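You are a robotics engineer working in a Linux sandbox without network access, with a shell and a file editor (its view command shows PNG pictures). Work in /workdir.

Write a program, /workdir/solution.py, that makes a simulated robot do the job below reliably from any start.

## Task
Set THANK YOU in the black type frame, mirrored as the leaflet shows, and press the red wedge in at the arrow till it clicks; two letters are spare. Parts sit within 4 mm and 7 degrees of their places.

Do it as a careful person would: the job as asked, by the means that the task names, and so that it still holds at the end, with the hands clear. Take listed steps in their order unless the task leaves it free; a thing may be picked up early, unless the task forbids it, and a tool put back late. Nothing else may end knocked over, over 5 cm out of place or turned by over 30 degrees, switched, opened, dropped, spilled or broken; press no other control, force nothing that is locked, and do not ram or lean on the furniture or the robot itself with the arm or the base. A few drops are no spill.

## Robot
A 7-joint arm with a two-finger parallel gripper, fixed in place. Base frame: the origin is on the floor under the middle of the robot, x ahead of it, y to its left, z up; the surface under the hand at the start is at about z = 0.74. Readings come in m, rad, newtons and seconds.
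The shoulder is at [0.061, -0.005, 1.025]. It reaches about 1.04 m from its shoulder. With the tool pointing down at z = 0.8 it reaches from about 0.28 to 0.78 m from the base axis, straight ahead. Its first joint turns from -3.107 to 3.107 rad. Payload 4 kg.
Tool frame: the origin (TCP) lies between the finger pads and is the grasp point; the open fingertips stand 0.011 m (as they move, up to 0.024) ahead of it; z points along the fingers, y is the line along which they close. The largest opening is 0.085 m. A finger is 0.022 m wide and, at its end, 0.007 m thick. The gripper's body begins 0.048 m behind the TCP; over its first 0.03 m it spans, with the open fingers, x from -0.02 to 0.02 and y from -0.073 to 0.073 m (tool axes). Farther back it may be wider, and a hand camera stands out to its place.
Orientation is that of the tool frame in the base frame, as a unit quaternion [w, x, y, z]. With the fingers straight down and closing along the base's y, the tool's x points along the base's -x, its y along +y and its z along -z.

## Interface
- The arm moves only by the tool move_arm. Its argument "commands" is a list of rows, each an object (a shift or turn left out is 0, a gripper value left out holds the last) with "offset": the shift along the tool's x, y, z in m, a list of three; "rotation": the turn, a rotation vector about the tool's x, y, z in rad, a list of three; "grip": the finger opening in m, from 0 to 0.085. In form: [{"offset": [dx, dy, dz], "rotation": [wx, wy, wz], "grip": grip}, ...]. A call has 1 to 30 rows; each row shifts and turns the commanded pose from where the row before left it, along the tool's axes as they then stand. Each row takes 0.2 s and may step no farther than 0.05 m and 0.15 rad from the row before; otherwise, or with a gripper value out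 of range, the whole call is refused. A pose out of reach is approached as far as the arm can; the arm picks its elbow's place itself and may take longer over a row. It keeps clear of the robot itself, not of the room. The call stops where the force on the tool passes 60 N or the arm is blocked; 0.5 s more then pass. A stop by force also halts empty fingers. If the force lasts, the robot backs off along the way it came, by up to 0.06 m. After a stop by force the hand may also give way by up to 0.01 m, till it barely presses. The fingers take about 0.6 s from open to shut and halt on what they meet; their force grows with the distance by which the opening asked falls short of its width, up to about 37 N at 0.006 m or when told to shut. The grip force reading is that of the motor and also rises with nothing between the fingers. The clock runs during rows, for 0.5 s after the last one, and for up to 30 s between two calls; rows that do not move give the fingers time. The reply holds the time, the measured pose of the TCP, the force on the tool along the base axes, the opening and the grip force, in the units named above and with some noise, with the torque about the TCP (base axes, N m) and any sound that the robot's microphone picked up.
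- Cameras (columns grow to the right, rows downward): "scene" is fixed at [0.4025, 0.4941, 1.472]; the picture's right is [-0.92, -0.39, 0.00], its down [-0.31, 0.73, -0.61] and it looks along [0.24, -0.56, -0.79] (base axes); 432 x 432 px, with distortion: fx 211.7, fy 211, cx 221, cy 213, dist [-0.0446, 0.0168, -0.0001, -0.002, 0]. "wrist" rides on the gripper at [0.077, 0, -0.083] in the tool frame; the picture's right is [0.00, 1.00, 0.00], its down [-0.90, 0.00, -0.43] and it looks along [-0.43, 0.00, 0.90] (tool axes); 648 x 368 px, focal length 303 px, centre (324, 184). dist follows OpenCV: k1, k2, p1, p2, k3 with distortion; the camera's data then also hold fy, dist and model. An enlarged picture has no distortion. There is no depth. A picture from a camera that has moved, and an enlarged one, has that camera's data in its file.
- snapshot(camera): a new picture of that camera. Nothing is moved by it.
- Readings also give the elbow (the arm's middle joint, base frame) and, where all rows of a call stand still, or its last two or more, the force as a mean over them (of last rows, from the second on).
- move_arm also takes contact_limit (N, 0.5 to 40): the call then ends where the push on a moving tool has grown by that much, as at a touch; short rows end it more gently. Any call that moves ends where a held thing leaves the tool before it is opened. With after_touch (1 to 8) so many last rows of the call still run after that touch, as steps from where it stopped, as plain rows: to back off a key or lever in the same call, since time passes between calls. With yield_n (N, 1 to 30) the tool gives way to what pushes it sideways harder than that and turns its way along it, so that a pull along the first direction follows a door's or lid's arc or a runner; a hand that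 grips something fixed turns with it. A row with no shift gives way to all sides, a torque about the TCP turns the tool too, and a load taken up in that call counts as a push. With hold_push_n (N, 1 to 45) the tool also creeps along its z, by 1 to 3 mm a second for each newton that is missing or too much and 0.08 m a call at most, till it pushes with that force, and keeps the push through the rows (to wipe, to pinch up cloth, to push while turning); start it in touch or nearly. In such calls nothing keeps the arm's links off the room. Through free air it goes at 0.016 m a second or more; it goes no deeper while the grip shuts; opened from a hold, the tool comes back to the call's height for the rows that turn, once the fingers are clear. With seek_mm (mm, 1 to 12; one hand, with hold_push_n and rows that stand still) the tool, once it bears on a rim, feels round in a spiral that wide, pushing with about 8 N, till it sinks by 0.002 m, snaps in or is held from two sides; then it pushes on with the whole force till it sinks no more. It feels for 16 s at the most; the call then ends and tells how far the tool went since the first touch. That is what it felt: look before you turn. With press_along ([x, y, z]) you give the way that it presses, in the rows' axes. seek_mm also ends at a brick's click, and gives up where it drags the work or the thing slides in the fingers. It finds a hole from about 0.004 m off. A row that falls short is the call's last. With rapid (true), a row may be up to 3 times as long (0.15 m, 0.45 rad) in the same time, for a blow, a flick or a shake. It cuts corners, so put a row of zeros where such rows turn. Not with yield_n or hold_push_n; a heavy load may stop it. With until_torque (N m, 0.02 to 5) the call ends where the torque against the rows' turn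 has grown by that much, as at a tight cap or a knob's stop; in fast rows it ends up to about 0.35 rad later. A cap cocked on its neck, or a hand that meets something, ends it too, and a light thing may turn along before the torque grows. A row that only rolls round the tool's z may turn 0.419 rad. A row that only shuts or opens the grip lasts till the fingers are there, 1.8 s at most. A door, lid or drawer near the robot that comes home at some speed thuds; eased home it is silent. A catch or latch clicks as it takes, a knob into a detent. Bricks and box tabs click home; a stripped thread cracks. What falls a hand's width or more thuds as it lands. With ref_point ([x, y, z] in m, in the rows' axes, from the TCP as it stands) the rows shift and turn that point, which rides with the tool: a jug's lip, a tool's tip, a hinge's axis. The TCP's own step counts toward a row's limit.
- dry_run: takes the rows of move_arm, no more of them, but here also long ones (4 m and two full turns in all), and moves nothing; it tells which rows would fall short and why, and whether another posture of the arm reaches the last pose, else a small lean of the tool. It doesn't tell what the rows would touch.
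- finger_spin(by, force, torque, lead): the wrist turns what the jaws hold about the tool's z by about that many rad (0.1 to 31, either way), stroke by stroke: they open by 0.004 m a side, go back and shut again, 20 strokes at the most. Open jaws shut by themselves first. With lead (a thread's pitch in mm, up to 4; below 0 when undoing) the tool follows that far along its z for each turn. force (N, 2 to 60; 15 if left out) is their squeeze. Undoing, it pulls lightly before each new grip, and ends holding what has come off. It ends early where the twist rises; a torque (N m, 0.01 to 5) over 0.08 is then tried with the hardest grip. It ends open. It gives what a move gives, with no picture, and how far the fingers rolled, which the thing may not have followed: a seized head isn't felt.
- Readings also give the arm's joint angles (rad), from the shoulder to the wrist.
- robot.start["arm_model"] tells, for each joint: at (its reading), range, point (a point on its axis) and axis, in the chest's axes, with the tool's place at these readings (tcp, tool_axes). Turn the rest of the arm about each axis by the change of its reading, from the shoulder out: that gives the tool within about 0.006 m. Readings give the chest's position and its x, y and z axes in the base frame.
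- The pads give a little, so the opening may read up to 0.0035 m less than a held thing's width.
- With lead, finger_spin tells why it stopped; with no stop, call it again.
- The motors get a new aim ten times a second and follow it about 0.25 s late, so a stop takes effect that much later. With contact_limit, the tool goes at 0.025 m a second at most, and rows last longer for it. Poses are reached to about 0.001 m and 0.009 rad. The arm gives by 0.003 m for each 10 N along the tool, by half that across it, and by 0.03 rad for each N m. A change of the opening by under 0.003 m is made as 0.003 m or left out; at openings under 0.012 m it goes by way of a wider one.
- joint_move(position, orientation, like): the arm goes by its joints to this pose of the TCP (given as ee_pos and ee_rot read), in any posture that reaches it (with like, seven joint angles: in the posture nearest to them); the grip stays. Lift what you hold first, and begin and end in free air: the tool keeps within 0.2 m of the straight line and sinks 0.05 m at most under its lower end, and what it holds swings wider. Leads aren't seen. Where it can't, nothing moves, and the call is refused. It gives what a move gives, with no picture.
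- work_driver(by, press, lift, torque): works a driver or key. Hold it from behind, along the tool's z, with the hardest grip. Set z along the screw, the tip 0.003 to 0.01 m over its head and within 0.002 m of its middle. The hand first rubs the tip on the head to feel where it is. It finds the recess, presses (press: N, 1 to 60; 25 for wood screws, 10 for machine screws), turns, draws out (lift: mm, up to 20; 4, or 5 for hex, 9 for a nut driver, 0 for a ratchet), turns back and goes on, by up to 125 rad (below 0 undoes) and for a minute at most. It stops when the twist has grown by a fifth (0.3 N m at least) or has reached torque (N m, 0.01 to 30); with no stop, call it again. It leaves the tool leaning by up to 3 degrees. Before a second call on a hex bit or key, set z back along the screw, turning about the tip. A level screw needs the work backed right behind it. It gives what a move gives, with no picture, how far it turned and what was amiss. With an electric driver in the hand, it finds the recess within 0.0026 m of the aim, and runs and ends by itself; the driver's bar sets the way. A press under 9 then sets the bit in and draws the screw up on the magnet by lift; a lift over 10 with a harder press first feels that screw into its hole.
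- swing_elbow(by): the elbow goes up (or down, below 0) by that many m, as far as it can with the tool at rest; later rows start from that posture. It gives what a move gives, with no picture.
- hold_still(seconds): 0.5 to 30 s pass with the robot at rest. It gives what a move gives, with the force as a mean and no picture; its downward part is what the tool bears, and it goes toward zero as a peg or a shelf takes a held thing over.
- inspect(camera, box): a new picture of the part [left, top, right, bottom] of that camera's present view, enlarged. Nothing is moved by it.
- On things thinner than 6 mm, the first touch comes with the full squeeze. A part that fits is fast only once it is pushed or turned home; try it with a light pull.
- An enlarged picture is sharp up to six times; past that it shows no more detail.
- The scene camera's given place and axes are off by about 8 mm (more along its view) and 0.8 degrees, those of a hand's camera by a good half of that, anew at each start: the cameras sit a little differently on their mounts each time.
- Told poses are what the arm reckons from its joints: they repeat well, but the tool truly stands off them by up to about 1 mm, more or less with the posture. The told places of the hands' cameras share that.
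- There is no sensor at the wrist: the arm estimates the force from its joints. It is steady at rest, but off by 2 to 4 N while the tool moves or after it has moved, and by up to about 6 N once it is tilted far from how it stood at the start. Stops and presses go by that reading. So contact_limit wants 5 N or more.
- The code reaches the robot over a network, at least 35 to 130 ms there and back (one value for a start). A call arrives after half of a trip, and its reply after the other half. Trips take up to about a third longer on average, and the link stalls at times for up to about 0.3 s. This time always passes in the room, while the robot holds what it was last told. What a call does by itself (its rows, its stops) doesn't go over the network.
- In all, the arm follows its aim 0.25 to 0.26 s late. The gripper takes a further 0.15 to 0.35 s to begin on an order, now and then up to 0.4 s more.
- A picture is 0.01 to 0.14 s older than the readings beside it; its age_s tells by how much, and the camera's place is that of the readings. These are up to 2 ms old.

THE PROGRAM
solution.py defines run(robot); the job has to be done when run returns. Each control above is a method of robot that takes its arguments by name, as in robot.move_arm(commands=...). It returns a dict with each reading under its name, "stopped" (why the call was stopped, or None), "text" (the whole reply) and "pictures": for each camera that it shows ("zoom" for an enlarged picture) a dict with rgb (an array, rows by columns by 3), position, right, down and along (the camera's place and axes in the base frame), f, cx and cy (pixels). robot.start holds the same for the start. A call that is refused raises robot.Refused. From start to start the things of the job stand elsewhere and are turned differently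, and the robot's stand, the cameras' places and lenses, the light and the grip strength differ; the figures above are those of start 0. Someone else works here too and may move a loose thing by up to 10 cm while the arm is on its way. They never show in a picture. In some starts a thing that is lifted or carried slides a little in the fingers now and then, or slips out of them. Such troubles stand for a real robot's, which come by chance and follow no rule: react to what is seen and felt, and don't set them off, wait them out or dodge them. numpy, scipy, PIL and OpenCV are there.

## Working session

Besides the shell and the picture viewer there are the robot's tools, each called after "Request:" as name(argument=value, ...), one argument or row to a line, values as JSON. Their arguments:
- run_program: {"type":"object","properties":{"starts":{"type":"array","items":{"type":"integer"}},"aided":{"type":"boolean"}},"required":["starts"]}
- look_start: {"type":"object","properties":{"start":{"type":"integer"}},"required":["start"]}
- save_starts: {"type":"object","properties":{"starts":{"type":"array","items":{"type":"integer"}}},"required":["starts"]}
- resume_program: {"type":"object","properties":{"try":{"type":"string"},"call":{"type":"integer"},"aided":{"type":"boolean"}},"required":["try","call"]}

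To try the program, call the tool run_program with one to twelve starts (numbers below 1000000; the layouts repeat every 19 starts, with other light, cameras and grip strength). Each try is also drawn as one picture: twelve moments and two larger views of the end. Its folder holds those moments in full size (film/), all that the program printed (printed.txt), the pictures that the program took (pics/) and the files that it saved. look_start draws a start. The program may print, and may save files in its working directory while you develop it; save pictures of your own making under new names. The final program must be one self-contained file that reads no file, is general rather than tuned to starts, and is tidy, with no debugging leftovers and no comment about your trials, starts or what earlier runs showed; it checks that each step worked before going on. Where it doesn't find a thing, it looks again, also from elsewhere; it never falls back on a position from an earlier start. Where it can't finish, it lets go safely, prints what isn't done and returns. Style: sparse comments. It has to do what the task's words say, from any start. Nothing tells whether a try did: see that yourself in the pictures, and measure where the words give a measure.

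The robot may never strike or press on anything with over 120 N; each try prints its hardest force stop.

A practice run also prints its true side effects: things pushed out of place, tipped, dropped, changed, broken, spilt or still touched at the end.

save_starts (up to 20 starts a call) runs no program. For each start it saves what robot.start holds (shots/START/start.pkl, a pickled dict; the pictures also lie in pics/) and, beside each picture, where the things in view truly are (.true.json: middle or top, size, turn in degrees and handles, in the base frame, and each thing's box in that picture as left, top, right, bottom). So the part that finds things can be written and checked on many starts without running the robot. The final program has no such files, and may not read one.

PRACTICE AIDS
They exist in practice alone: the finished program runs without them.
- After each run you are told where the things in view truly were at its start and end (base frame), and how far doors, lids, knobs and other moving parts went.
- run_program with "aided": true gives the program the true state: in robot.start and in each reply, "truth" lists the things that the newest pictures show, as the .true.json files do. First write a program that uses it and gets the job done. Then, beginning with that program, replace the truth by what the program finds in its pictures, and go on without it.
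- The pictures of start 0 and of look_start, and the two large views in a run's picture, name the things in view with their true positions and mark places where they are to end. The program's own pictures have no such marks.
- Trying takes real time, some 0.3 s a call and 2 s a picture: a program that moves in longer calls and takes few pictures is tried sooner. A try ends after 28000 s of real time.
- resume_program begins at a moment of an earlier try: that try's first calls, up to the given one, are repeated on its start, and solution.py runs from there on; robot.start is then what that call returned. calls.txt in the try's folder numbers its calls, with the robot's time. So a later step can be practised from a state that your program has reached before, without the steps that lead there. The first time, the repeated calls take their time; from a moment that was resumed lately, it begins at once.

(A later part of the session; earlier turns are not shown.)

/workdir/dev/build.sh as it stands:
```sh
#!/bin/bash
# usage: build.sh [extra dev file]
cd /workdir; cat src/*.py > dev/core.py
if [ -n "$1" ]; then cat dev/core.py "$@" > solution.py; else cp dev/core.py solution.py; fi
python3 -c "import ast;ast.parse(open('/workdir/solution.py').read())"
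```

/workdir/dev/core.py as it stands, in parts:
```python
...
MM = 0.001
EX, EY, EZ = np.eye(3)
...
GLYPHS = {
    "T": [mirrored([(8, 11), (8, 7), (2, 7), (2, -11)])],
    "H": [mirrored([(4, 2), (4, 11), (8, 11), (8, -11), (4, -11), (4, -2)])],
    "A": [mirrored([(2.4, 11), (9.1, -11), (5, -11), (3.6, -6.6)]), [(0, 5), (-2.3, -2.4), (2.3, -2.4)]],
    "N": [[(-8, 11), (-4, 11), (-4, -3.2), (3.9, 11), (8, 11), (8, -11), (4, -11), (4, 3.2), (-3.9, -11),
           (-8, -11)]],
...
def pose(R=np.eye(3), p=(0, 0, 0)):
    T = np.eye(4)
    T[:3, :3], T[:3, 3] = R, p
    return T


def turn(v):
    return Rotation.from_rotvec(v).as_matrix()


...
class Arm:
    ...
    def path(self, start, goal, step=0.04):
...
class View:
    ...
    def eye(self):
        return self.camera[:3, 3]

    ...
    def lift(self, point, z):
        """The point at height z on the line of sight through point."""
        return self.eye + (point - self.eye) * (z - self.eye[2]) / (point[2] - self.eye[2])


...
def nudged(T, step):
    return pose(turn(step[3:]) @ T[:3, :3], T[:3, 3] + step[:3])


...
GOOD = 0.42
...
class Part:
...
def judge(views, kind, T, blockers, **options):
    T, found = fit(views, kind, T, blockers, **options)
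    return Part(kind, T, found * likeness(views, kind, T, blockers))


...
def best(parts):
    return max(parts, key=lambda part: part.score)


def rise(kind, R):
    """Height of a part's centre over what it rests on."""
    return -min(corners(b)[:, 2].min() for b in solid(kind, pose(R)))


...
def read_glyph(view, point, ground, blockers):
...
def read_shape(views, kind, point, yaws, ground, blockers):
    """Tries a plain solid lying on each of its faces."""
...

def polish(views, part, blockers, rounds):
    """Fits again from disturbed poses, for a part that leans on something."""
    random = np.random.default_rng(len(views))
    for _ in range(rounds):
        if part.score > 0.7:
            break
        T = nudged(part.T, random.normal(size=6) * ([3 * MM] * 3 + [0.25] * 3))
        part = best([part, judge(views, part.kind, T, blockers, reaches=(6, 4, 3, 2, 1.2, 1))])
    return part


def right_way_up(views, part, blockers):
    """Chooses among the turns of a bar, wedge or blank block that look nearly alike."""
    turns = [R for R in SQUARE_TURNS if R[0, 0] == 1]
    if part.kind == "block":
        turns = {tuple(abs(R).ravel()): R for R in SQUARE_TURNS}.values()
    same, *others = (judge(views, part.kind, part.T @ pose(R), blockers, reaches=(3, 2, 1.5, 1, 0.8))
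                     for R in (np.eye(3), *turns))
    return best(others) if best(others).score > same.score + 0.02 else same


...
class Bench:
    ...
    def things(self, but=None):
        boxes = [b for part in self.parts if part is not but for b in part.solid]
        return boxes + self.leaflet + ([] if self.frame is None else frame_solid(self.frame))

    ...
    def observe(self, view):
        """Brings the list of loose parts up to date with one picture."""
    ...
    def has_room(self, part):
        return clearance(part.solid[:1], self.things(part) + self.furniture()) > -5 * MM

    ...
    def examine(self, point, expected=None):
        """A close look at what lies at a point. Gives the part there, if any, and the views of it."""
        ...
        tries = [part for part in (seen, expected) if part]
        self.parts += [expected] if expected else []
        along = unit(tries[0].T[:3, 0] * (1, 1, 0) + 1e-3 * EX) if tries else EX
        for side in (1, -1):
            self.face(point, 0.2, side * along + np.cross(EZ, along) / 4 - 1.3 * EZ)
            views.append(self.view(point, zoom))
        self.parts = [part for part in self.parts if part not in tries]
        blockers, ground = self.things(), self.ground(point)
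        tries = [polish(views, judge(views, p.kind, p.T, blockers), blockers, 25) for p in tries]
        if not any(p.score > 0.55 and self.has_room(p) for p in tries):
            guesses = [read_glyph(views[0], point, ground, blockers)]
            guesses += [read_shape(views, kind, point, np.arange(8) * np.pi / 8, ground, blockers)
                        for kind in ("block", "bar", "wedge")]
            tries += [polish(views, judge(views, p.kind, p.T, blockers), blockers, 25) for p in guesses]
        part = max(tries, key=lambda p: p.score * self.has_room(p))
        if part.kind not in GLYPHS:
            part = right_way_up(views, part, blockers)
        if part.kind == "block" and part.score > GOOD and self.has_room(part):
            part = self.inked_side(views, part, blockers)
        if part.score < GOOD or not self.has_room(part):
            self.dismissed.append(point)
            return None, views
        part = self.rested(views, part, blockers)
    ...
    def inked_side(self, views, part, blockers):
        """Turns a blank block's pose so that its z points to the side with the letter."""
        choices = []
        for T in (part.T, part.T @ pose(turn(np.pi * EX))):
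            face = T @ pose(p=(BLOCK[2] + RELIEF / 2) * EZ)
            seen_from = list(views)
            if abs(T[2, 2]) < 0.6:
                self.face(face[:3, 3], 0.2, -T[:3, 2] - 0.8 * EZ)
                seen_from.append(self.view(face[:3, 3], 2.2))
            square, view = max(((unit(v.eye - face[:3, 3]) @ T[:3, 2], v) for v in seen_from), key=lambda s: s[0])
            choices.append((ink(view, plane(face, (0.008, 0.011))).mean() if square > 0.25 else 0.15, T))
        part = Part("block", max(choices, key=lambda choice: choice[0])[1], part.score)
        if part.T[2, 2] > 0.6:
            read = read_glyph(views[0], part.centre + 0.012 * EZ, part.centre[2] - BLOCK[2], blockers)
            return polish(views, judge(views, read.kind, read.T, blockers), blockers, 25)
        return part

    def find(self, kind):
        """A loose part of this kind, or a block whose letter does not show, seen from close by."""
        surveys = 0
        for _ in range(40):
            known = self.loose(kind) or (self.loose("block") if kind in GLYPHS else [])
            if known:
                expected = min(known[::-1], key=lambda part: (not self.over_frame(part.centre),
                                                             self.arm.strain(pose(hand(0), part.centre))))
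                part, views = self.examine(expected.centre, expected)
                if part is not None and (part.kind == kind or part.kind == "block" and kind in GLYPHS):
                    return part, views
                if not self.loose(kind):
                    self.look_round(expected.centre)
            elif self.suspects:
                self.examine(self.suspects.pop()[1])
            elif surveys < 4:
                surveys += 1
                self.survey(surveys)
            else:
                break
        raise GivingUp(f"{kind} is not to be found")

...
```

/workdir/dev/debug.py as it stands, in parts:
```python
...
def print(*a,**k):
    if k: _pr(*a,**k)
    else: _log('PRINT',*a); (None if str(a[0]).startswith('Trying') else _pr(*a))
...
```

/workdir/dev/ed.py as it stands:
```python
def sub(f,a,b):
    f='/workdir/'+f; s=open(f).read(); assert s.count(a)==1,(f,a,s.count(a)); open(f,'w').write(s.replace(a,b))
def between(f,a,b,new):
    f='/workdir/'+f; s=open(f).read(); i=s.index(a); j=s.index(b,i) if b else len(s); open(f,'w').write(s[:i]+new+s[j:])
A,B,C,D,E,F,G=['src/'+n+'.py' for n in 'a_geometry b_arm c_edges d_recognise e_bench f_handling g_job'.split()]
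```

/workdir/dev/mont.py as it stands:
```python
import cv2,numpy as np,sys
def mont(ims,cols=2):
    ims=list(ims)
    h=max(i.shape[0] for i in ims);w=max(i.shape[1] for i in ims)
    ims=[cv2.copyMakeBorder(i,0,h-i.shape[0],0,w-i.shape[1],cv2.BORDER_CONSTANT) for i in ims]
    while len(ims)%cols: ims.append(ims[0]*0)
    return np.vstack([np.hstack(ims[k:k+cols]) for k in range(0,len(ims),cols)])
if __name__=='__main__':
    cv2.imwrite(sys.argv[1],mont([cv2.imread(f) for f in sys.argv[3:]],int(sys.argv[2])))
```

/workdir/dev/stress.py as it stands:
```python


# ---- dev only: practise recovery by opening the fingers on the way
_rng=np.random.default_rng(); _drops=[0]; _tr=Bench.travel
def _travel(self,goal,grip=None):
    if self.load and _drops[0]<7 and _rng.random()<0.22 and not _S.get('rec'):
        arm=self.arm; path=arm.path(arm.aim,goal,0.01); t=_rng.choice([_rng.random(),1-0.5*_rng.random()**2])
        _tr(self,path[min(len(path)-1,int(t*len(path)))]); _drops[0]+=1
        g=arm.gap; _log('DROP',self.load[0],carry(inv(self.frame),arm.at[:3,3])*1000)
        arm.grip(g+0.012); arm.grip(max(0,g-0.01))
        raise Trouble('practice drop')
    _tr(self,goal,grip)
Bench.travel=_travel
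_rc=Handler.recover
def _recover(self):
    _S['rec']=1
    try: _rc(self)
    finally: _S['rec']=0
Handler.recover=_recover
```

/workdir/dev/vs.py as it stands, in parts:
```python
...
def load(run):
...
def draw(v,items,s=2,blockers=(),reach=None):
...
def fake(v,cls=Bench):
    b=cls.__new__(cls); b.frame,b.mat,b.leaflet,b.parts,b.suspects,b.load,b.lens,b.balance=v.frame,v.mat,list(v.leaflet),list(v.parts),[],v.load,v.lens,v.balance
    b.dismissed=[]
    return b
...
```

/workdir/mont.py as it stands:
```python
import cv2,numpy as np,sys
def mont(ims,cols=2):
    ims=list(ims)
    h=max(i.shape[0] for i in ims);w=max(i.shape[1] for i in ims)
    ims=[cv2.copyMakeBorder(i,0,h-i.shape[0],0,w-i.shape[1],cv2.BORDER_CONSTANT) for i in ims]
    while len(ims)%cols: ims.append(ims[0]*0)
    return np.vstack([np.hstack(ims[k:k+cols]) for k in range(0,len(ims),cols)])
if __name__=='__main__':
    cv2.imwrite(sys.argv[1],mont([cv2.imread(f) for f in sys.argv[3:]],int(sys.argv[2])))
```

```bash
cd /workdir; grep -c CHANGED runs/022_start26/log.txt runs/022_start24/log.txt; grep -v "tip \[" runs/024_start26/log.txt | cut -c1-170 | sed -n 25,40p; cat > dev/t_lean.py <<'EOF'
import sys,time; sys.path.insert(0,'/workdir/dev')
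from vs import *
V=load('024_start26'); views=[v for n,v in V.items() if 7<=n<=13]
print([v.n for v in views])
b=fake(views[-1]); point=np.array([.58,-.14,.77]); 
b.observe(V[[n for n in V if n<=6][-2]]); print(b.suspects); point=b.suspects[-1][1]
blockers,ground=b.things(),b.ground(point)
def f(p): return f"{p.kind} {p.centre*1000} {p.T[2,:3]} {p.score:.2f} {b.has_room(p)}"
g=[read_glyph(views[0],point,ground,blockers)]+[read_shape(views,k,point,np.arange(8)*np.pi/8,ground,blockers) for k in ('block',)]
for p in g: print(f(p),'->',f(polish(views,judge(views,p.kind,p.T,blockers),blockers,25)))
t=time.time(); rng=np.random.default_rng(0); out=[]
for R in Rotation.random(150,random_state=1).as_matrix():
    T=pose(R,views[0].lift(point,ground+rise('block',R)))
    out.append(judge(views,'block',T,blockers,reaches=(7,5,3,2)))
out.sort(key=lambda p:-p.score); print(time.time()-t)
for p in out[:8]: print(f(p),'->',f(judge(views,'block',p.T,blockers)))
EOF
python3 dev/t_lean.py
```

```text
runs/022_start26/log.txt:1
runs/022_start24/log.txt:4
[166] review K | N | A | H | T | ba | he | U | O | Y (7.2s)
[170] examine heart [ 0.56 -0.08  0.76] -> heart@[564.86 -77.19 759.12] top[0 0 1] yaw0 tilt0 s0.90 nv1 (0.8s)
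[177] take heart@[564.3  -77.32 759.12] top[0 0 1] yaw-0 tilt0 s0.90 ang [ 0. -0. -0.] w30 o41 gap30.1 strain0.00 (0.1s)
[193] review K | N | A | H | T | ba | he | U | O | Y | he (3.8s)
[201] examine bar [ 0.42 -0.09  0.75] -> bar@[424.85 -85.77 751.16] top[0 0 1] yaw139 tilt8 s0.59 nv3 (26.7s)
[209] take bar@[425.04 -86.66 749.42] top[0 0 1] yaw139 tilt11 s0.59 ang [139.  -7.   3.] w14 o25 gap14.0 strain0.67 (0.3s)
[211]   load CHANGED [ 0.79 -0.05 -4.87] [0.  2.2 0. ]
[212]   EXC fill Trouble('no room for the fingers beside bar') [ 0.5  -0.    0.52] [-2.0, 1.0, 0.6]
[212] PRINT Trying again: no room for the fingers beside bar
[219] recover  (0.2s)
[225] review K | N | A | H | T | ba | he | U | O | Y | he (4.0s)
[234] examine bar [ 0.49 -0.28  0.76] -> bar@[ 490.78 -274.57  757.12] top[0 0 1] yaw-90 tilt0 s0.74 nv3 (2.0s)
[242] take bar@[ 490.7  -274.62  757.13] top[0 0 1] yaw-90 tilt0 s0.74 ang [-90.   0.   0.] w14 o25 gap14.0 strain0.00 (0.8s)
[258] review K | N | A | H | T | ba | he | U | O | Y | he | ba d(-0.2 -12.9 -0.0) a0 s0.87 (4.5s)
[263] push_bar  (0.0s)
[267] review K | N | A | H | T | ba d(-0.1 1.8 -0.0) a0 s0.87 | he | U | O | Y | he | ba (4.2s)
[8, 10, 13]
[(1, array([ 0.58, -0.14,  0.77]))]
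heart [ 576.76 -139.64  774.79] [0.01 0.53 0.85] 0.28 True -> heart [ 578.66 -139.62  772.76] [-0.    0.83  0.56] 0.72 True
block [ 581.48 -139.04  765.92] [ 0.    0.15 -0.99] 0.33 False -> block [ 585.47 -139.67  774.26] [-0.   -0.56 -0.83] 0.51 False
8.916642427444458
block [ 576.6  -139.65  773.75] [-0.   -0.96  0.28] 0.32 True -> block [ 578.05 -139.56  772.55] [ 0.   -0.91  0.41] 0.43 True
block [ 578.37 -139.8   774.26] [ 0.03 -0.19  0.98] 0.31 True -> block [ 578.35 -139.79  774.57] [ 0.04 -0.17  0.98] 0.37 True
block [ 575.9  -141.68  777.33] [ 0.75  0.66 -0.04] 0.31 True -> block [ 576.04 -141.57  777.46] [ 0.74  0.67 -0.06] 0.33 True
block [ 578.21 -141.38  776.77] [-0.34 -0.94 -0.03] 0.30 True -> block [ 578.12 -141.54  776.81] [-0.34 -0.94 -0.03] 0.38 True
block [ 576.53 -141.61  776.61] [ 0.85 -0.53 -0.03] 0.29 True -> block [ 576.61 -141.66  776.62] [ 0.86 -0.52 -0.02] 0.32 True
block [ 577.68 -139.6   773.78] [-0.   -0.87  0.49] 0.27 True -> block [ 577.62 -139.6   773.76] [-0.   -0.87  0.5 ] 0.31 True
block [ 580.02 -140.    773.59] [-0.51 -0.84 -0.16] 0.27 True -> block [ 580.15 -139.84  773.43] [-0.49 -0.86 -0.15] 0.33 True
block [ 574.63 -139.92  774.03] [-0.01  0.66 -0.75] 0.27 True -> block [ 574.43 -139.53  774.32] [ 0.02  0.66 -0.75] 0.34 True
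```

```bash
cd /workdir; cat > dev/mk_lean.py <<'EOF'
import sys,re,os; sys.path.insert(0,'/workdir/dev')
from vs import *
cases=[]
for run in sorted(os.listdir('runs')):
    if run[:3]<'014' or not os.path.exists(f'runs/{run}/views.pkl'): continue
    prev=0; V=None; seen=[]
    for l in open(f'runs/{run}/log.txt'):
        m=re.match(r'\[(\d+)\]',l)
        if not m: continue
        n=int(m[1]); e=re.match(r'\[\d+\] examine (\S+) \[(.*?)\] -> (\w+)@\[(.*?)\].*tilt(\d+) s([\d.]+) nv3',l)
        if e and int(e[5])>=12 and float(e[6])>.55:
            c=np.array(e[4].split(),float)/1000
            if sum(np.linalg.norm(c-s)<.005 for s in seen)<2:
                V=V or load(run); vs=[v for k,v in V.items() if prev<k<=n]
                nxt=[v for k,v in V.items() if k>n]
                if len(vs)>=3 and nxt:
                    tp=min(nxt[0].parts,key=lambda p:np.linalg.norm(p.centre-c))
                    if np.linalg.norm(tp.centre-c)<.004:
                        vs=vs[:3] if e[3]=='block' else vs[-3:]
                        vs[-1].parts=[p for p in nxt[0].parts if p is not tp]
                        seen.append(c); cases.append((run,n,tp.kind,tp.T,vs)); print(run,n,e[3],e[5],e[6])
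        prev=n
pickle.dump(cases,open('/tmp/lean.pkl','wb'))
EOF
python3 dev/mk_lean.py
```

```text
014_start9 456 bar 26 0.66
014_start9 471 bar 26 0.65
015_start9 26 bar 26 0.66
016_start1 442 block 32 0.66
016_start1 485 block 31 0.67
016_start14 648 wedge 37 0.86
016_start3 447 bar 13 0.64
022_start24 267 T 36 0.68
022_start26 380 heart 34 0.64
022_start26 386 heart 34 0.68
022_start27 698 wedge 12 0.89
022_start28 533 bar 26 0.72
022_start4 602 wedge 21 0.70
024_start26 135 heart 34 0.71
024_start26 142 heart 34 0.68
026_start24 11 T 35 0.63
026_start24 22 T 35 0.64
```

```bash
cd /workdir; cat > dev/t_lean.py <<'EOF'
import sys,time; sys.path.insert(0,'/workdir/dev')
from vs import *
from multiprocessing import Pool
cases=pickle.load(open('/tmp/lean.pkl','rb'))
def polish2(views, part, blockers, rounds):
    random = np.random.default_rng(len(views))
    tips=[s*0.5*a for a in np.eye(3) for s in (1,-1)]
    def refit(T): return judge(views, part.kind, T, blockers, reaches=(6, 4, 3, 2, 1.2, 1))
    if part.score<=0.7: part=best([part]+[refit(part.T@pose(turn(t))) for t in tips])
    for i in range(rounds):
        if part.score > 0.7: break
        step=random.normal(size=6) * ([3 * MM] * 3 + [0.25] * 3)
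        part = best([part, refit(nudged(part.T,step))])
    return part
def polish3(views, part, blockers, rounds):
    random = np.random.default_rng(len(views))
    def refit(T): return judge(views, part.kind, T, blockers, reaches=(6, 4, 3, 2, 1.2, 1))
    for i in range(rounds+6):
        if part.score > 0.7: break
        T=nudged(part.T,random.normal(size=6) * ([3 * MM] * 3 + [0.08] * 3))
        part = best([part, refit(T@pose(turn(np.eye(3)[i%3]*random.uniform(0.15,0.7)*(-1)**(i//3))))])
    return part
def polish4(views, part, blockers, rounds):
    random = np.random.default_rng(len(views))
    def refit(T): return judge(views, part.kind, T, blockers, reaches=(6, 4, 3, 2, 1.2, 1))
    stale=0;i=0
    while stale<18 and part.score<=0.7:
        T=nudged(part.T,random.normal(size=6) * ([3 * MM] * 3 + [0.08] * 3))
        new=refit(T@pose(turn(np.eye(3)[i%3]*random.uniform(0.1,0.7)*(-1)**(i//3)))); i+=1
        stale=0 if new.score>part.score+0.03 else stale+1
        part = best([part, new])
    return part
def job(a):
    i,seed,name=a; pol=globals()[name]
    run,n,kind,T,views=cases[i]; b=fake(views[-1]); rng=np.random.default_rng(seed)
    point=T[:3,3]+rng.normal(size=3)*(.004,.004,.002)
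    blockers,ground=b.things(),b.ground(point); t=time.process_time()
    g=[read_glyph(views[0],point,ground,blockers)] if kind not in('bar','wedge') else []
    g+=[read_shape(views,kind if kind not in GLYPHS else 'block',point,np.arange(8)*np.pi/8,ground,blockers)]
    p=max([pol(views,judge(views,p.kind,p.T,blockers),blockers,25) for p in g],key=lambda p:p.score*b.has_room(p))
    ok=p.score>GOOD and b.has_room(p) and np.linalg.norm(p.centre-T[:3,3])<.003 and abs(p.T[:3,:3].T@T[:3,:3]).max(0).min()>.99
    return ok,p.score>GOOD and b.has_room(p) and not ok,time.process_time()-t
if __name__=='__main__':
  with Pool(2) as P:
    for name in sys.argv[1:]:
        r=np.array(P.map(job,[(i,s,name) for i in range(len(cases)) for s in range(3)])).reshape(len(cases),3,3)
        print(name,'ok',r[...,0].sum(1).astype(int),r[...,0].mean().round(2),'wrong',r[...,1].sum(),'t',r[...,2].mean().round(1),flush=True)
EOF
OMP_NUM_THREADS=1 OPENBLAS_NUM_THREADS=1 python3 dev/t_lean.py polish polish2 polish3 polish4
```

```text
polish ok [0 0 0 0 0 2 3 3 1 0 3 0 2 3 1 3 3] 0.47 wrong 18.0 t 5.8
polish2 ok [0 0 0 2 3 2 3 3 1 0 3 3 3 3 1 3 3] 0.65 wrong 10.0 t 6.8
polish3 ok [0 0 0 2 0 0 3 3 0 1 3 3 2 1 1 3 3] 0.49 wrong 13.0 t 7.2
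Still running in the background as job /tmp/bash_jobs.1000/6e12b448ebf4 (pid 5472).
```

```bash
cd /workdir; cat /tmp/bash_jobs.1000/6e12b448ebf4/stdout; cat > dev/t_lean2.py <<'EOF'
import sys; sys.path.insert(0,'/workdir/dev')
from t_lean import *
ims=[]
for i in (0,8,9):
    run,n,kind,T,views=cases[i]; b=fake(views[-1]); point=T[:3,3]+(.003,-.003,0)
    blockers,ground=b.things(),b.ground(point)
    g=[read_glyph(views[0],point,ground,blockers)] if kind not in('bar','wedge') else []
    g+=[read_shape(views,kind if kind not in GLYPHS else 'block',point,np.arange(8)*np.pi/8,ground,blockers)]
    ps=[polish2(views,judge(views,p.kind,p.T,blockers),blockers,25) for p in g]
    print(i,[(p.kind,(p.centre-T[:3,3])*1000,round(p.score,2),b.has_room(p)) for p in ps],judge(views,kind,T,blockers).score)
    p=best(ps); ims.append(np.hstack([cv2.resize(draw(v,[(p.kind,p.T)],s=1),(540,307)) for v in views]))
cv2.imwrite('v/t.png',np.vstack(ims))
EOF
python3 dev/t_lean2.py
```

```text
polish ok [0 0 0 0 0 2 3 3 1 0 3 0 2 3 1 3 3] 0.47 wrong 18.0 t 5.8
polish2 ok [0 0 0 2 3 2 3 3 1 0 3 3 3 3 1 3 3] 0.65 wrong 10.0 t 6.8
polish3 ok [0 0 0 2 0 0 3 3 0 1 3 3 2 1 1 3 3] 0.49 wrong 13.0 t 7.2
polish4 ok [0 0 0 2 0 0 3 3 1 0 3 3 2 1 0 3 3] 0.47 wrong 15.0 t 5.5
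0 [('bar', array([ 0.06,  0.23, -0.35]), np.float64(0.57), np.True_)] 0.6351576024103979
8 [('heart', array([ 0.01, -0.  ,  0.03]), np.float64(0.29), np.True_), ('block', array([ 0.02, -0.01,  0.05]), np.float64(0.66), np.True_)] 0.6419907907574883
9 [('heart', array([-0.  , -0.01,  0.04]), np.float64(0.3), np.True_), ('block', array([ 6.33,  2.13, -1.48]), np.float64(0.4), np.True_)] 0.6771309341805383
```

View /workdir/v/t.png

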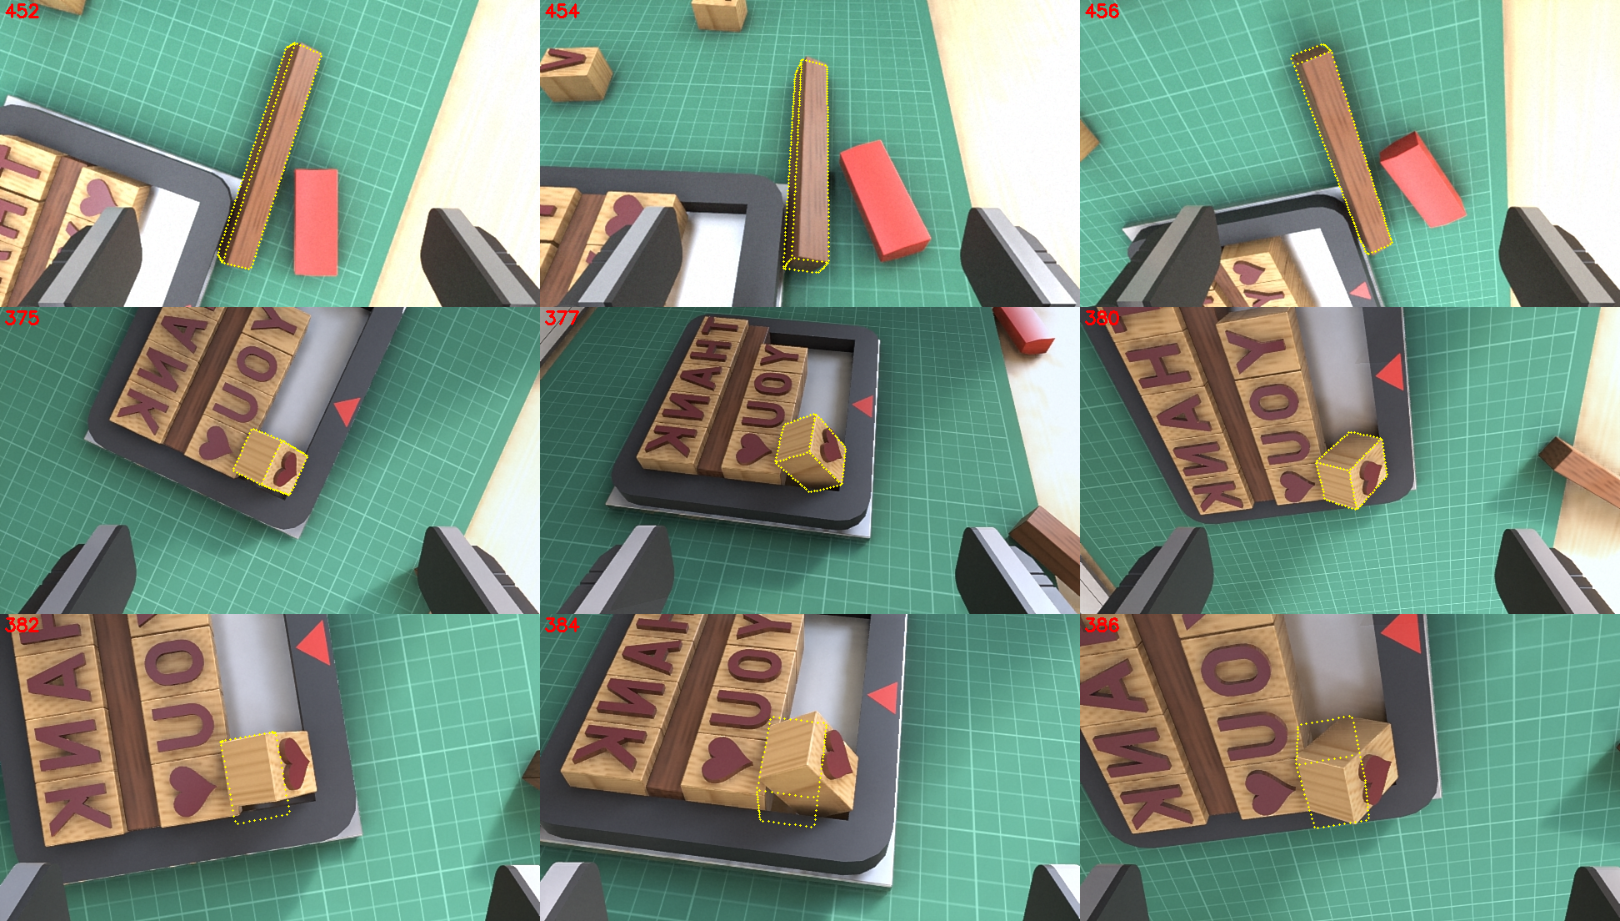

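```bash
cd /workdir; cat > /tmp/e3.py <<'EOF'
import sys; sys.path.insert(0,'/workdir/dev')
from ed import *
between(D,'def polish(','def right_way_up(','''def polish(views, part, blockers):
    """Fits again from tipped and from disturbed poses, for a part that leans on something."""
    def refit(T):
        return judge(views, part.kind, T, blockers, reaches=(6, 4, 3, 2, 1.2, 1))

    part = judge(views, part.kind, part.T, blockers)
    if part.score < 0.7:
        part = best([part] + [refit(part.T @ pose(turn(s * axis))) for axis in np.eye(3) for s in (-0.5, 0.5)])
    for step in np.random.default_rng(0).normal(size=(20, 6)) * ([3 * MM] * 3 + [0.25] * 3):
        if part.score < 0.7:
            part = best([part, refit(nudged(part.T, step))])
    return part


''')
sub(E,'''        tries = [polish(views, judge(views, p.kind, p.T, blockers), blockers, 25) for p in tries]
        if not any(p.score > 0.55 and self.has_room(p) for p in tries):
            guesses = [read_glyph(views[0], point, ground, blockers)]
            guesses += [read_shape(views, kind, point, np.arange(8) * np.pi / 8, ground, blockers)
                        for kind in ("block", "bar", "wedge")]
            tries += [polish(views, judge(views, p.kind, p.T, blockers), blockers, 25) for p in guesses]
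''','''        tries = [polish(views, p, blockers) for p in tries]
        if not any(p.score > 0.55 and self.has_room(p) for p in tries):
            letter = polish(views, read_glyph(views[0], point, ground, blockers), blockers)
            shapes = [read_shape(views, kind, point, np.arange(8) * np.pi / 8, ground, blockers)
                      for kind in ("block", "bar", "wedge")]
            tries += [letter] + [polish(views, p, blockers) for p in shapes + [Part("block", letter.T)]]
''')
between(E,'''        if part.T[2, 2] > 0.6:''','''    def find(self, kind):''','''        if part.T[2, 2] < 0.6:
            return part
        letter = best(judge(views, kind, part.T @ pose(turn(angle * EZ)), blockers, reaches=(2, 1.2, 1))
                      for kind in GLYPHS for angle in np.arange(4) * np.pi / 2)
        return letter if letter.score > 0.5 or part.T[2, 2] > 0.97 else part

''')
EOF
python3 /tmp/e3.py; dev/build.sh dev/debug.py
cat > dev/t_lean.py <<'EOF'
import sys,time; sys.path.insert(0,'/workdir/dev')
from vs import *
from multiprocessing import Pool
cases=pickle.load(open('/tmp/lean.pkl','rb'))
def job(a):
    i,seed=a
    run,n,kind,T,views=cases[i]; b=fake(views[-1]); rng=np.random.default_rng(seed)
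    point=T[:3,3]+rng.normal(size=3)*(.004,.004,.002); it=iter(views+views[::-1])
    b.face=lambda *a:None; b.view=lambda *a:next(it); t=time.process_time()
    p,_=b.examine(point)
    ok=p is not None and np.linalg.norm(p.centre-T[:3,3])<.003 and abs(p.T[:3,:3].T@T[:3,:3]).max(0).min()>.97
    return f"{p and p.kind}{'' if ok else '!!'} {p.score if p else 0:.2f} {time.process_time()-t:.0f}s"
if __name__=='__main__':
  with Pool(2) as P:
    for i in range(len(cases)): print(i,cases[i][2],P.map(job,[(i,s) for s in range(2)]),flush=True)
EOF
OMP_NUM_THREADS=1 OPENBLAS_NUM_THREADS=1 python3 dev/t_lean.py
```

```text
0 bar ['bar 0.66 5s', 'bar 0.66 5s']
1 bar ['bar 0.65 6s', 'bar 0.65 6s']
2 bar ['bar 0.66 6s', 'bar 0.66 6s']
3 block ['block 0.68 22s', 'block 0.64 22s']
4 block ['block 0.67 22s', 'block 0.67 22s']
5 wedge ['None!! 0.00 24s', 'wedge 0.85 25s']
6 bar ['bar 0.64 6s', 'bar 0.64 6s']
7 T ['T 0.68 3s', 'T 0.68 3s']
8 heart ['heart 0.65 3s', 'heart 0.65 3s']
9 heart ['heart 0.68 4s', 'heart 0.68 4s']
10 wedge ['wedge 0.89 1s', 'wedge 0.89 1s']
11 bar ['bar!! 0.69 5s', 'bar!! 0.69 6s']
12 wedge ['wedge 0.70 24s', 'wedge 0.70 23s']
13 heart ['block 0.71 18s', 'block 0.71 18s']
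14 heart ['block 0.70 19s', 'block 0.70 19s']
15 T ['T 0.61 4s', 'T 0.61 4s']
16 T ['T 0.64 4s', 'T 0.64 3s']
```

```bash
cd /workdir; dev/build.sh dev/debug.py dev/stress.py
```

```text
(no output)
```

Request:
run_program(
  starts=[19,20,22,23,25,29,30,32],
  aided=true,
)

```text
start 19: the program ran to its end; ended at 1371 s after 786 calls; force stops 0; side effects: none; picture: runs/027_start19/film.png
truly, at the start (base frame, m): letter t type block middle [0.573, -0.011, 0.762], turned 79.0 degrees; letter h type block middle [0.652, 0.085, 0.762], turned 177.0 degrees; letter a type block middle [0.727, -0.4, 0.762], turned 61.0 degrees; letter n type block middle [0.632, 0.246, 0.762], turned 58.0 degrees; letter k type block middle [0.714, 0.0, 0.762], turned -126.0 degrees; heart type block middle [0.755, -0.301, 0.762], turned 73.0 degrees; letter y type block middle [0.736, -0.174, 0.762], turned 148.0 degrees; letter o type block middle [0.662, -0.379, 0.762], turned 118.0 degrees; letter u type block middle [0.701, 0.105, 0.762], turned 55.0 degrees; heart type block middle [0.754, -0.229, 0.762], turned -108.0 degrees; spacing bar middle [0.439, 0.033, 0.755], turned 55.0 degrees; spacing bar middle [0.42, -0.349, 0.747], turned 111.0 degrees; red locking wedge middle [0.44, -0.078, 0.753], turned 131.0 degrees; black type frame middle [0.615, -0.135, 0.758], turned -90.0 degrees; green project board middle [0.615, -0.135, 0.745], turned -90.0 degrees; letter e type block middle [0.605, -0.35, 0.762], turned -94.0 degrees
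truly, at the end (base frame, m): letter t type block middle [0.652, -0.183, 0.767], turned -90.0 degrees; letter h type block middle [0.652, -0.158, 0.767], turned 90.0 degrees; letter a type block middle [0.652, -0.134, 0.767], turned -90.0 degrees; letter n type block middle [0.652, -0.11, 0.767], turned 90.0 degrees; letter k type block middle [0.652, -0.086, 0.767], turned -90.0 degrees; heart type block middle [0.608, -0.182, 0.767], turned -90.0 degrees; letter y type block middle [0.608, -0.158, 0.767], turned -90.0 degrees; letter o type block middle [0.608, -0.134, 0.767], turned -90.0 degrees; letter u type block middle [0.608, -0.11, 0.767], turned -90.0 degrees; heart type block middle [0.608, -0.086, 0.767], turned -90.0 degrees; spacing bar middle [0.586, -0.135, 0.763], turned -90.0 degrees; spacing bar middle [0.63, -0.135, 0.763], turned 90.0 degrees; red locking wedge middle [0.571, -0.135, 0.766], turned 90.0 degrees; black type frame middle [0.615, -0.135, 0.758], turned -90.0 degrees; green project board middle [0.615, -0.135, 0.745], turned -90.0 degrees; letter v type block middle [0.68, -0.28, 0.762], turned -85.0 degrees
THANK YOU is set and the wedge has clicked in.

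start 20: the program ran to its end; ended at 977 s after 544 calls; force stops 0; side effects: none; picture: runs/027_start20/film.png
truly, at the start (base frame, m): letter t type block middle [0.7, -0.126, 0.762], turned -26.0 degrees; letter h type block middle [0.65, 0.219, 0.762], turned 89.0 degrees; letter a type block middle [0.7, -0.204, 0.762], turned -2.0 degrees; letter n type block middle [0.685, 0.422, 0.762], turned 16.0 degrees; letter k type block middle [0.71, 0.185, 0.762], turned 83.0 degrees; heart type block middle [0.713, 0.024, 0.762], turned -2.0 degrees; letter y type block middle [0.57, 0.271, 0.762], turned -92.0 degrees; letter o type block middle [0.689, -0.274, 0.762], turned -133.0 degrees; letter u type block middle [0.652, 0.368, 0.762], turned -75.0 degrees; heart type block middle [0.741, -0.06, 0.762], turned 119.0 degrees; spacing bar middle [0.547, 0.401, 0.758], turned 149.0 degrees; spacing bar middle [0.449, -0.2, 0.757], turned 32.0 degrees; red locking wedge middle [0.537, -0.054, 0.757], turned 8.0 degrees; black type frame middle [0.615, 0.065, 0.758], turned -90.0 degrees; green project board middle [0.615, 0.065, 0.745], turned -90.0 degrees; letter e type block middle [0.605, -0.15, 0.762], turned -94.0 degrees
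truly, at the end (base frame, m): letter t type block middle [0.652, 0.018, 0.767], turned -90.0 degrees; letter h type block middle [0.652, 0.042, 0.767], turned 90.0 degrees; letter a type block middle [0.652, 0.066, 0.767], turned -90.0 degrees; letter n type block middle [0.652, 0.09, 0.767], turned -90.0 degrees; letter k type block middle [0.652, 0.114, 0.767], turned -90.0 degrees; heart type block middle [0.608, 0.114, 0.767], turned -90.0 degrees; letter y type block middle [0.608, 0.042, 0.767], turned -90.0 degrees; letter o type block middle [0.608, 0.066, 0.767], turned -90.0 degrees; letter u type block middle [0.608, 0.09, 0.767], turned -90.0 degrees; heart type block middle [0.608, 0.018, 0.767], turned -90.0 degrees; spacing bar middle [0.586, 0.066, 0.763], turned 90.0 degrees; spacing bar middle [0.63, 0.066, 0.763], turned 90.0 degrees; red locking wedge middle [0.57, 0.065, 0.766], turned -90.0 degrees; black type frame middle [0.615, 0.065, 0.758], turned -90.0 degrees; green project board middle [0.615, 0.065, 0.745], turned -90.0 degrees; letter v type block middle [0.68, -0.08, 0.762], turned -85.0 degrees
THANK YOU is set and the wedge has clicked in.

start 22: the program ran to its end; ended at 111 s after 72 calls; force stops 0; side effects: none; picture: runs/027_start22/film.png
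truly, at the start (base frame, m): letter t type block middle [0.573, -0.356, 0.762], turned -122.0 degrees; letter h type block middle [0.74, -0.151, 0.762], turned 104.0 degrees; letter a type block middle [0.669, -0.542, 0.762], turned 149.0 degrees; letter n type block middle [0.607, 0.13, 0.762], turned -3.0 degrees; letter k type block middle [0.716, -0.099, 0.762], turned -118.0 degrees; heart type block middle [0.744, -0.392, 0.762], turned -91.0 degrees; letter y type block middle [0.709, -0.005, 0.762], turned -35.0 degrees; letter o type block middle [0.568, -0.546, 0.762], turned 91.0 degrees; letter u type block middle [0.69, 0.075, 0.762], turned 37.0 degrees; heart type block middle [0.605, -0.04, 0.762], turned -95.0 degrees; spacing bar middle [0.4, -0.119, 0.748], turned 43.0 degrees; spacing bar middle [0.437, -0.426, 0.754], turned -70.0 degrees; red locking wedge middle [0.485, -0.249, 0.757], turned 113.0 degrees
truly, at the end (base frame, m): letter t type block middle [0.573, -0.356, 0.762], turned -122.0 degrees; letter h type block middle [0.74, -0.151, 0.762], turned 104.0 degrees; letter a type block middle [0.669, -0.542, 0.762], turned 149.0 degrees; letter n type block middle [0.607, 0.13, 0.762], turned -3.0 degrees; letter k type block middle [0.716, -0.099, 0.762], turned -118.0 degrees; heart type block middle [0.744, -0.392, 0.762], turned -91.0 degrees; letter o type block middle [0.568, -0.546, 0.762], turned 91.0 degrees; heart type block middle [0.605, -0.04, 0.762], turned -95.0 degrees; spacing bar middle [0.4, -0.119, 0.748], turned 43.0 degrees; spacing bar middle [0.437, -0.426, 0.754], turned -70.0 degrees; red locking wedge middle [0.485, -0.249, 0.757], turned 113.0 degrees; black type frame middle [0.615, -0.185, 0.758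], turned -90.0 degrees; green project board middle [0.615, -0.185, 0.745], turned -90.0 degrees; letter v type block middle [0.68, -0.33, 0.762], turned -85.0 degrees; letter e type block middle [0.605, -0.4, 0.762], turned -94.0 degrees; type setting leaflet middle [0.896, -0.241, 0.873], turned -89.0 degrees
Stopping: the views of the frame disagree
Not set: K, N, A, H, T, bar, heart, U, O, Y, heart, bar, wedge
The wedge has not clicked in.

start 23: the program ran to its end; ended at 3111 s after 1544 calls; force stops 0; side effects: none; picture: runs/027_start23/film.png
truly, at the start (base frame, m): letter t type block middle [0.668, -0.202, 0.762], turned 106.0 degrees; letter h type block middle [0.733, 0.009, 0.762], turned -26.0 degrees; letter a type block middle [0.646, -0.367, 0.762], turned -50.0 degrees; letter n type block middle [0.736, 0.357, 0.762], turned 32.0 degrees; letter k type block middle [0.679, 0.121, 0.762], turned 178.0 degrees; heart type block middle [0.752, -0.096, 0.762], turned 21.0 degrees; letter y type block middle [0.647, 0.183, 0.762], turned -116.0 degrees; letter o type block middle [0.594, -0.332, 0.762], turned 27.0 degrees; letter u type block middle [0.642, 0.287, 0.762], turned 152.0 degrees; heart type block middle [0.757, 0.197, 0.762], turned -60.0 degrees; spacing bar middle [0.497, 0.206, 0.758], turned -159.0 degrees; spacing bar middle [0.408, 0.08, 0.748], turned -92.0 degrees; red locking wedge middle [0.536, -0.128, 0.757], turned 130.0 degrees
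truly, at the end (base frame, m): letter t type block middle [0.652, -0.031, 0.767], turned -90.0 degrees; letter h type block middle [0.652, -0.007, 0.767], turned 90.0 degrees; letter a type block middle [0.652, 0.017, 0.767], turned -90.0 degrees; letter n type block middle [0.652, 0.041, 0.767], turned -90.0 degrees; letter k type block middle [0.652, 0.065, 0.767], turned -90.0 degrees; heart type block middle [0.608, 0.065, 0.767], turned -90.0 degrees; letter y type block middle [0.608, -0.007, 0.767], turned -90.0 degrees; letter o type block middle [0.608, 0.017, 0.767], turned -90.0 degrees; letter u type block middle [0.608, 0.041, 0.767], turned -90.0 degrees; heart type block middle [0.608, -0.032, 0.767], turned -90.0 degrees; spacing bar middle [0.63, 0.016, 0.763], turned -90.0 degrees; spacing bar middle [0.586, 0.016, 0.763], turned -90.0 degrees; red locking wedge middle [0.57, 0.016, 0.766], turned -90.0 degrees; black type frame middle [0.615, 0.016, 0.758], turned -90.0 degrees; green project board middle [0.615, 0.015, 0.745], turned -90.0 degrees; letter v type block middle [0.68, -0.13, 0.762], turned -85.0 degrees
THANK YOU is set and the wedge has clicked in.

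start 25: the program ran to its end; ended at 942 s after 560 calls; force stops 0; side effects: none; picture: runs/027_start25/film.png
truly, at the start (base frame, m): letter t type block middle [0.584, -0.204, 0.762], turned 90.0 degrees; letter h type block middle [0.749, -0.068, 0.762], turned 117.0 degrees; letter a type block middle [0.732, -0.411, 0.762], turned -121.0 degrees; letter n type block middle [0.64, 0.28, 0.762], turned -7.0 degrees; letter k type block middle [0.736, -0.141, 0.762], turned -102.0 degrees; heart type block middle [0.741, -0.265, 0.762], turned 96.0 degrees; letter y type block middle [0.753, 0.024, 0.762], turned 150.0 degrees; letter o type block middle [0.598, -0.449, 0.762], turned 43.0 degrees; letter u type block middle [0.767, 0.21, 0.762], turned -158.0 degrees; heart type block middle [0.573, 0.046, 0.762], turned 15.0 degrees; spacing bar middle [0.544, 0.259, 0.758], turned -1.0 degrees; spacing bar middle [0.47, -0.221, 0.758], turned 172.0 degrees; red locking wedge middle [0.481, -0.144, 0.757], turned -19.0 degrees; black type frame middle [0.615, -0.085, 0.758], turned -90.0 degrees; green project board middle [0.615, -0.085, 0.745], turned -90.0 degrees
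truly, at the end (base frame, m): letter t type block middle [0.652, -0.132, 0.767], turned -90.0 degrees; letter h type block middle [0.652, -0.108, 0.767], turned 90.0 degrees; letter a type block middle [0.652, -0.084, 0.767], turned -90.0 degrees; letter n type block middle [0.652, -0.06, 0.767], turned -90.0 degrees; letter k type block middle [0.652, -0.036, 0.767], turned -90.0 degrees; heart type block middle [0.608, -0.132, 0.767], turned -90.0 degrees; letter y type block middle [0.608, -0.108, 0.767], turned -90.0 degrees; letter o type block middle [0.608, -0.084, 0.767], turned 90.0 degrees; letter u type block middle [0.608, -0.06, 0.767], turned -90.0 degrees; heart type block middle [0.608, -0.036, 0.767], turned -90.0 degrees; spacing bar middle [0.586, -0.084, 0.763], turned -90.0 degrees; spacing bar middle [0.63, -0.084, 0.763], turned 90.0 degrees; red locking wedge middle [0.571, -0.085, 0.766], turned 90.0 degrees; black type frame middle [0.615, -0.085, 0.758], turned -90.0 degrees; green project board middle [0.615, -0.085, 0.745], turned -90.0 degrees; letter v type block middle [0.68, -0.23, 0.762], turned -85.0 degrees
THANK YOU is set and the wedge has clicked in.

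start 29: the program ran to its end; ended at 1383 s after 787 calls; force stops 0; side effects: none; picture: runs/027_start29/film.png
truly, at the start (base frame, m): letter t type block middle [0.605, -0.28, 0.762], turned -86.0 degrees; letter h type block middle [0.745, 0.054, 0.762], turned 179.0 degrees; letter a type block middle [0.711, -0.435, 0.762], turned -13.0 degrees; letter n type block middle [0.605, 0.209, 0.762], turned 96.0 degrees; letter k type block middle [0.748, -0.173, 0.762], turned -77.0 degrees; heart type block middle [0.734, -0.097, 0.762], turned 22.0 degrees; letter y type block middle [0.674, 0.073, 0.762], turned 112.0 degrees; letter o type block middle [0.709, -0.507, 0.762], turned -116.0 degrees; letter u type block middle [0.731, 0.115, 0.762], turned 4.0 degrees; heart type block middle [0.74, -0.007, 0.762], turned -18.0 degrees; spacing bar middle [0.502, 0.156, 0.758], turned -107.0 degrees; spacing bar middle [0.475, -0.37, 0.758], turned -65.0 degrees; red locking wedge middle [0.444, -0.053, 0.747], turned -90.0 degrees; black type frame middle [0.615, -0.135, 0.758], turned -90.0 degrees; green project board middle [0.615, -0.135, 0.745], turned -90.0 degrees
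truly, at the end (base frame, m): letter t type block middle [0.652, -0.182, 0.767], turned -90.0 degrees; letter h type block middle [0.652, -0.158, 0.767], turned 90.0 degrees; letter a type block middle [0.652, -0.134, 0.767], turned -90.0 degrees; letter n type block middle [0.652, -0.11, 0.767], turned 90.0 degrees; letter k type block middle [0.652, -0.086, 0.767], turned -90.0 degrees; heart type block middle [0.608, -0.182, 0.767], turned -90.0 degrees; letter y type block middle [0.608, -0.158, 0.767], turned -90.0 degrees; letter o type block middle [0.608, -0.134, 0.767], turned 90.0 degrees; letter u type block middle [0.608, -0.11, 0.767], turned -90.0 degrees; heart type block middle [0.608, -0.086, 0.767], turned -90.0 degrees; spacing bar middle [0.586, -0.135, 0.763], turned -90.0 degrees; spacing bar middle [0.63, -0.134, 0.763], turned -90.0 degrees; red locking wedge middle [0.571, -0.135, 0.766], turned 91.0 degrees; black type frame middle [0.615, -0.135, 0.758], turned -90.0 degrees; green project board middle [0.615, -0.135, 0.745], turned -90.0 degrees; letter v type block middle [0.68, -0.28, 0.762], turned -85.0 degrees
THANK YOU is set and the wedge has clicked in.

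start 30: the program ran to its end; ended at 838 s after 466 calls; force stops 0; side effects: none; picture: runs/027_start30/film.png
truly, at the start (base frame, m): letter t type block middle [0.603, -0.213, 0.762], turned 56.0 degrees; letter h type block middle [0.729, 0.023, 0.762], turned -80.0 degrees; letter a type block middle [0.763, -0.341, 0.762], turned -104.0 degrees; letter n type block middle [0.631, 0.24, 0.762], turned 48.0 degrees; letter k type block middle [0.727, -0.222, 0.762], turned -104.0 degrees; heart type block middle [0.745, -0.28, 0.762], turned -87.0 degrees; letter y type block middle [0.569, 0.03, 0.762], turned 118.0 degrees; letter o type block middle [0.729, -0.404, 0.762], turned -12.0 degrees; letter u type block middle [0.577, 0.272, 0.762], turned 179.0 degrees; heart type block middle [0.719, -0.034, 0.762], turned -33.0 degrees; spacing bar middle [0.543, 0.273, 0.758], turned 92.0 degrees; spacing bar middle [0.544, -0.351, 0.758], turned -99.0 degrees; red locking wedge middle [0.401, -0.039, 0.747], turned 76.0 degrees; black type frame middle [0.615, -0.085, 0.758], turned -90.0 degrees; green project board middle [0.615, -0.085, 0.745], turned -90.0 degrees
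truly, at the end (base frame, m): letter t type block middle [0.652, -0.132, 0.767], turned -90.0 degrees; letter h type block middle [0.652, -0.108, 0.767], turned -90.0 degrees; letter a type block middle [0.652, -0.084, 0.767], turned -90.0 degrees; letter n type block middle [0.652, -0.06, 0.767], turned 90.0 degrees; letter k type block middle [0.652, -0.036, 0.767], turned -90.0 degrees; heart type block middle [0.745, -0.28, 0.762], turned -87.0 degrees; letter y type block middle [0.569, 0.03, 0.762], turned 119.0 degrees; letter o type block middle [0.601, -0.09, 0.767], turned -90.0 degrees; letter u type block middle [0.608, -0.06, 0.767], turned -90.0 degrees; heart type block middle [0.608, -0.036, 0.767], turned -90.0 degrees; spacing bar middle [0.543, 0.273, 0.758], turned 92.0 degrees; spacing bar middle [0.63, -0.084, 0.763], turned -90.0 degrees; red locking wedge middle [0.401, -0.039, 0.747], turned 76.0 degrees; black type frame middle [0.615, -0.085, 0.758], turned -90.0 degrees; green project board middle [0.615, -0.085, 0.745], turned -90.0 degrees; letter v type block middle [0.68, -0.23, 0.762], turned -85.0 degrees
Stopping: no more headway
Not set: O, Y, heart, bar, wedge
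The wedge has not clicked in.

start 32: the program ran to its end; ended at 1616 s after 914 calls; force stops 0; side effects: none; picture: runs/027_start32/film.png
truly, at the start (base frame, m): letter t type block middle [0.731, -0.275, 0.762], turned 52.0 degrees; letter h type block middle [0.728, -0.156, 0.762], turned -80.0 degrees; letter a type block middle [0.752, -0.538, 0.762], turned 126.0 degrees; letter n type block middle [0.637, 0.126, 0.762], turned 91.0 degrees; letter k type block middle [0.605, -0.062, 0.762], turned -45.0 degrees; heart type block middle [0.73, -0.334, 0.762], turned -94.0 degrees; letter y type block middle [0.605, 0.03, 0.762], turned -88.0 degrees; letter o type block middle [0.746, -0.475, 0.762], turned 86.0 degrees; letter u type block middle [0.568, 0.168, 0.762], turned -72.0 degrees; heart type block middle [0.737, 0.027, 0.762], turned -102.0 degrees; spacing bar middle [0.543, -0.018, 0.758], turned 86.0 degrees; spacing bar middle [0.55, -0.512, 0.758], turned 124.0 degrees; red locking wedge middle [0.462, -0.192, 0.757], turned 95.0 degrees; letter e type block middle [0.605, -0.4, 0.762], turned -94.0 degrees; black type frame middle [0.615, -0.185, 0.758], turned -90.0 degrees; green project board middle [0.615, -0.185, 0.745], turned -90.0 degrees
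truly, at the end (base frame, m): letter t type block middle [0.653, -0.232, 0.767], turned -90.0 degrees; letter h type block middle [0.653, -0.208, 0.767], turned -90.0 degrees; letter a type block middle [0.653, -0.184, 0.767], turned -90.0 degrees; letter n type block middle [0.653, -0.16, 0.767], turned -90.0 degrees; letter k type block middle [0.653, -0.136, 0.767], turned -90.0 degrees; heart type block middle [0.609, -0.232, 0.767], turned -90.0 degrees; letter y type block middle [0.609, -0.208, 0.767], turned -90.0 degrees; letter o type block middle [0.609, -0.184, 0.767], turned -90.0 degrees; letter u type block middle [0.609, -0.16, 0.767], turned -90.0 degrees; heart type block middle [0.609, -0.136, 0.767], turned -90.0 degrees; spacing bar middle [0.631, -0.185, 0.763], turned 90.0 degrees; spacing bar middle [0.587, -0.184, 0.763], turned 90.0 degrees; red locking wedge middle [0.571, -0.185, 0.766], turned 90.0 degrees; black type frame middle [0.616, -0.185, 0.758], turned -90.0 degrees; green project board middle [0.615, -0.185, 0.745], turned -90.0 degrees; letter v type block middle [0.68, -0.33, 0.762], turned -85.0 degrees
THANK YOU is set and the wedge has clicked in.
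```

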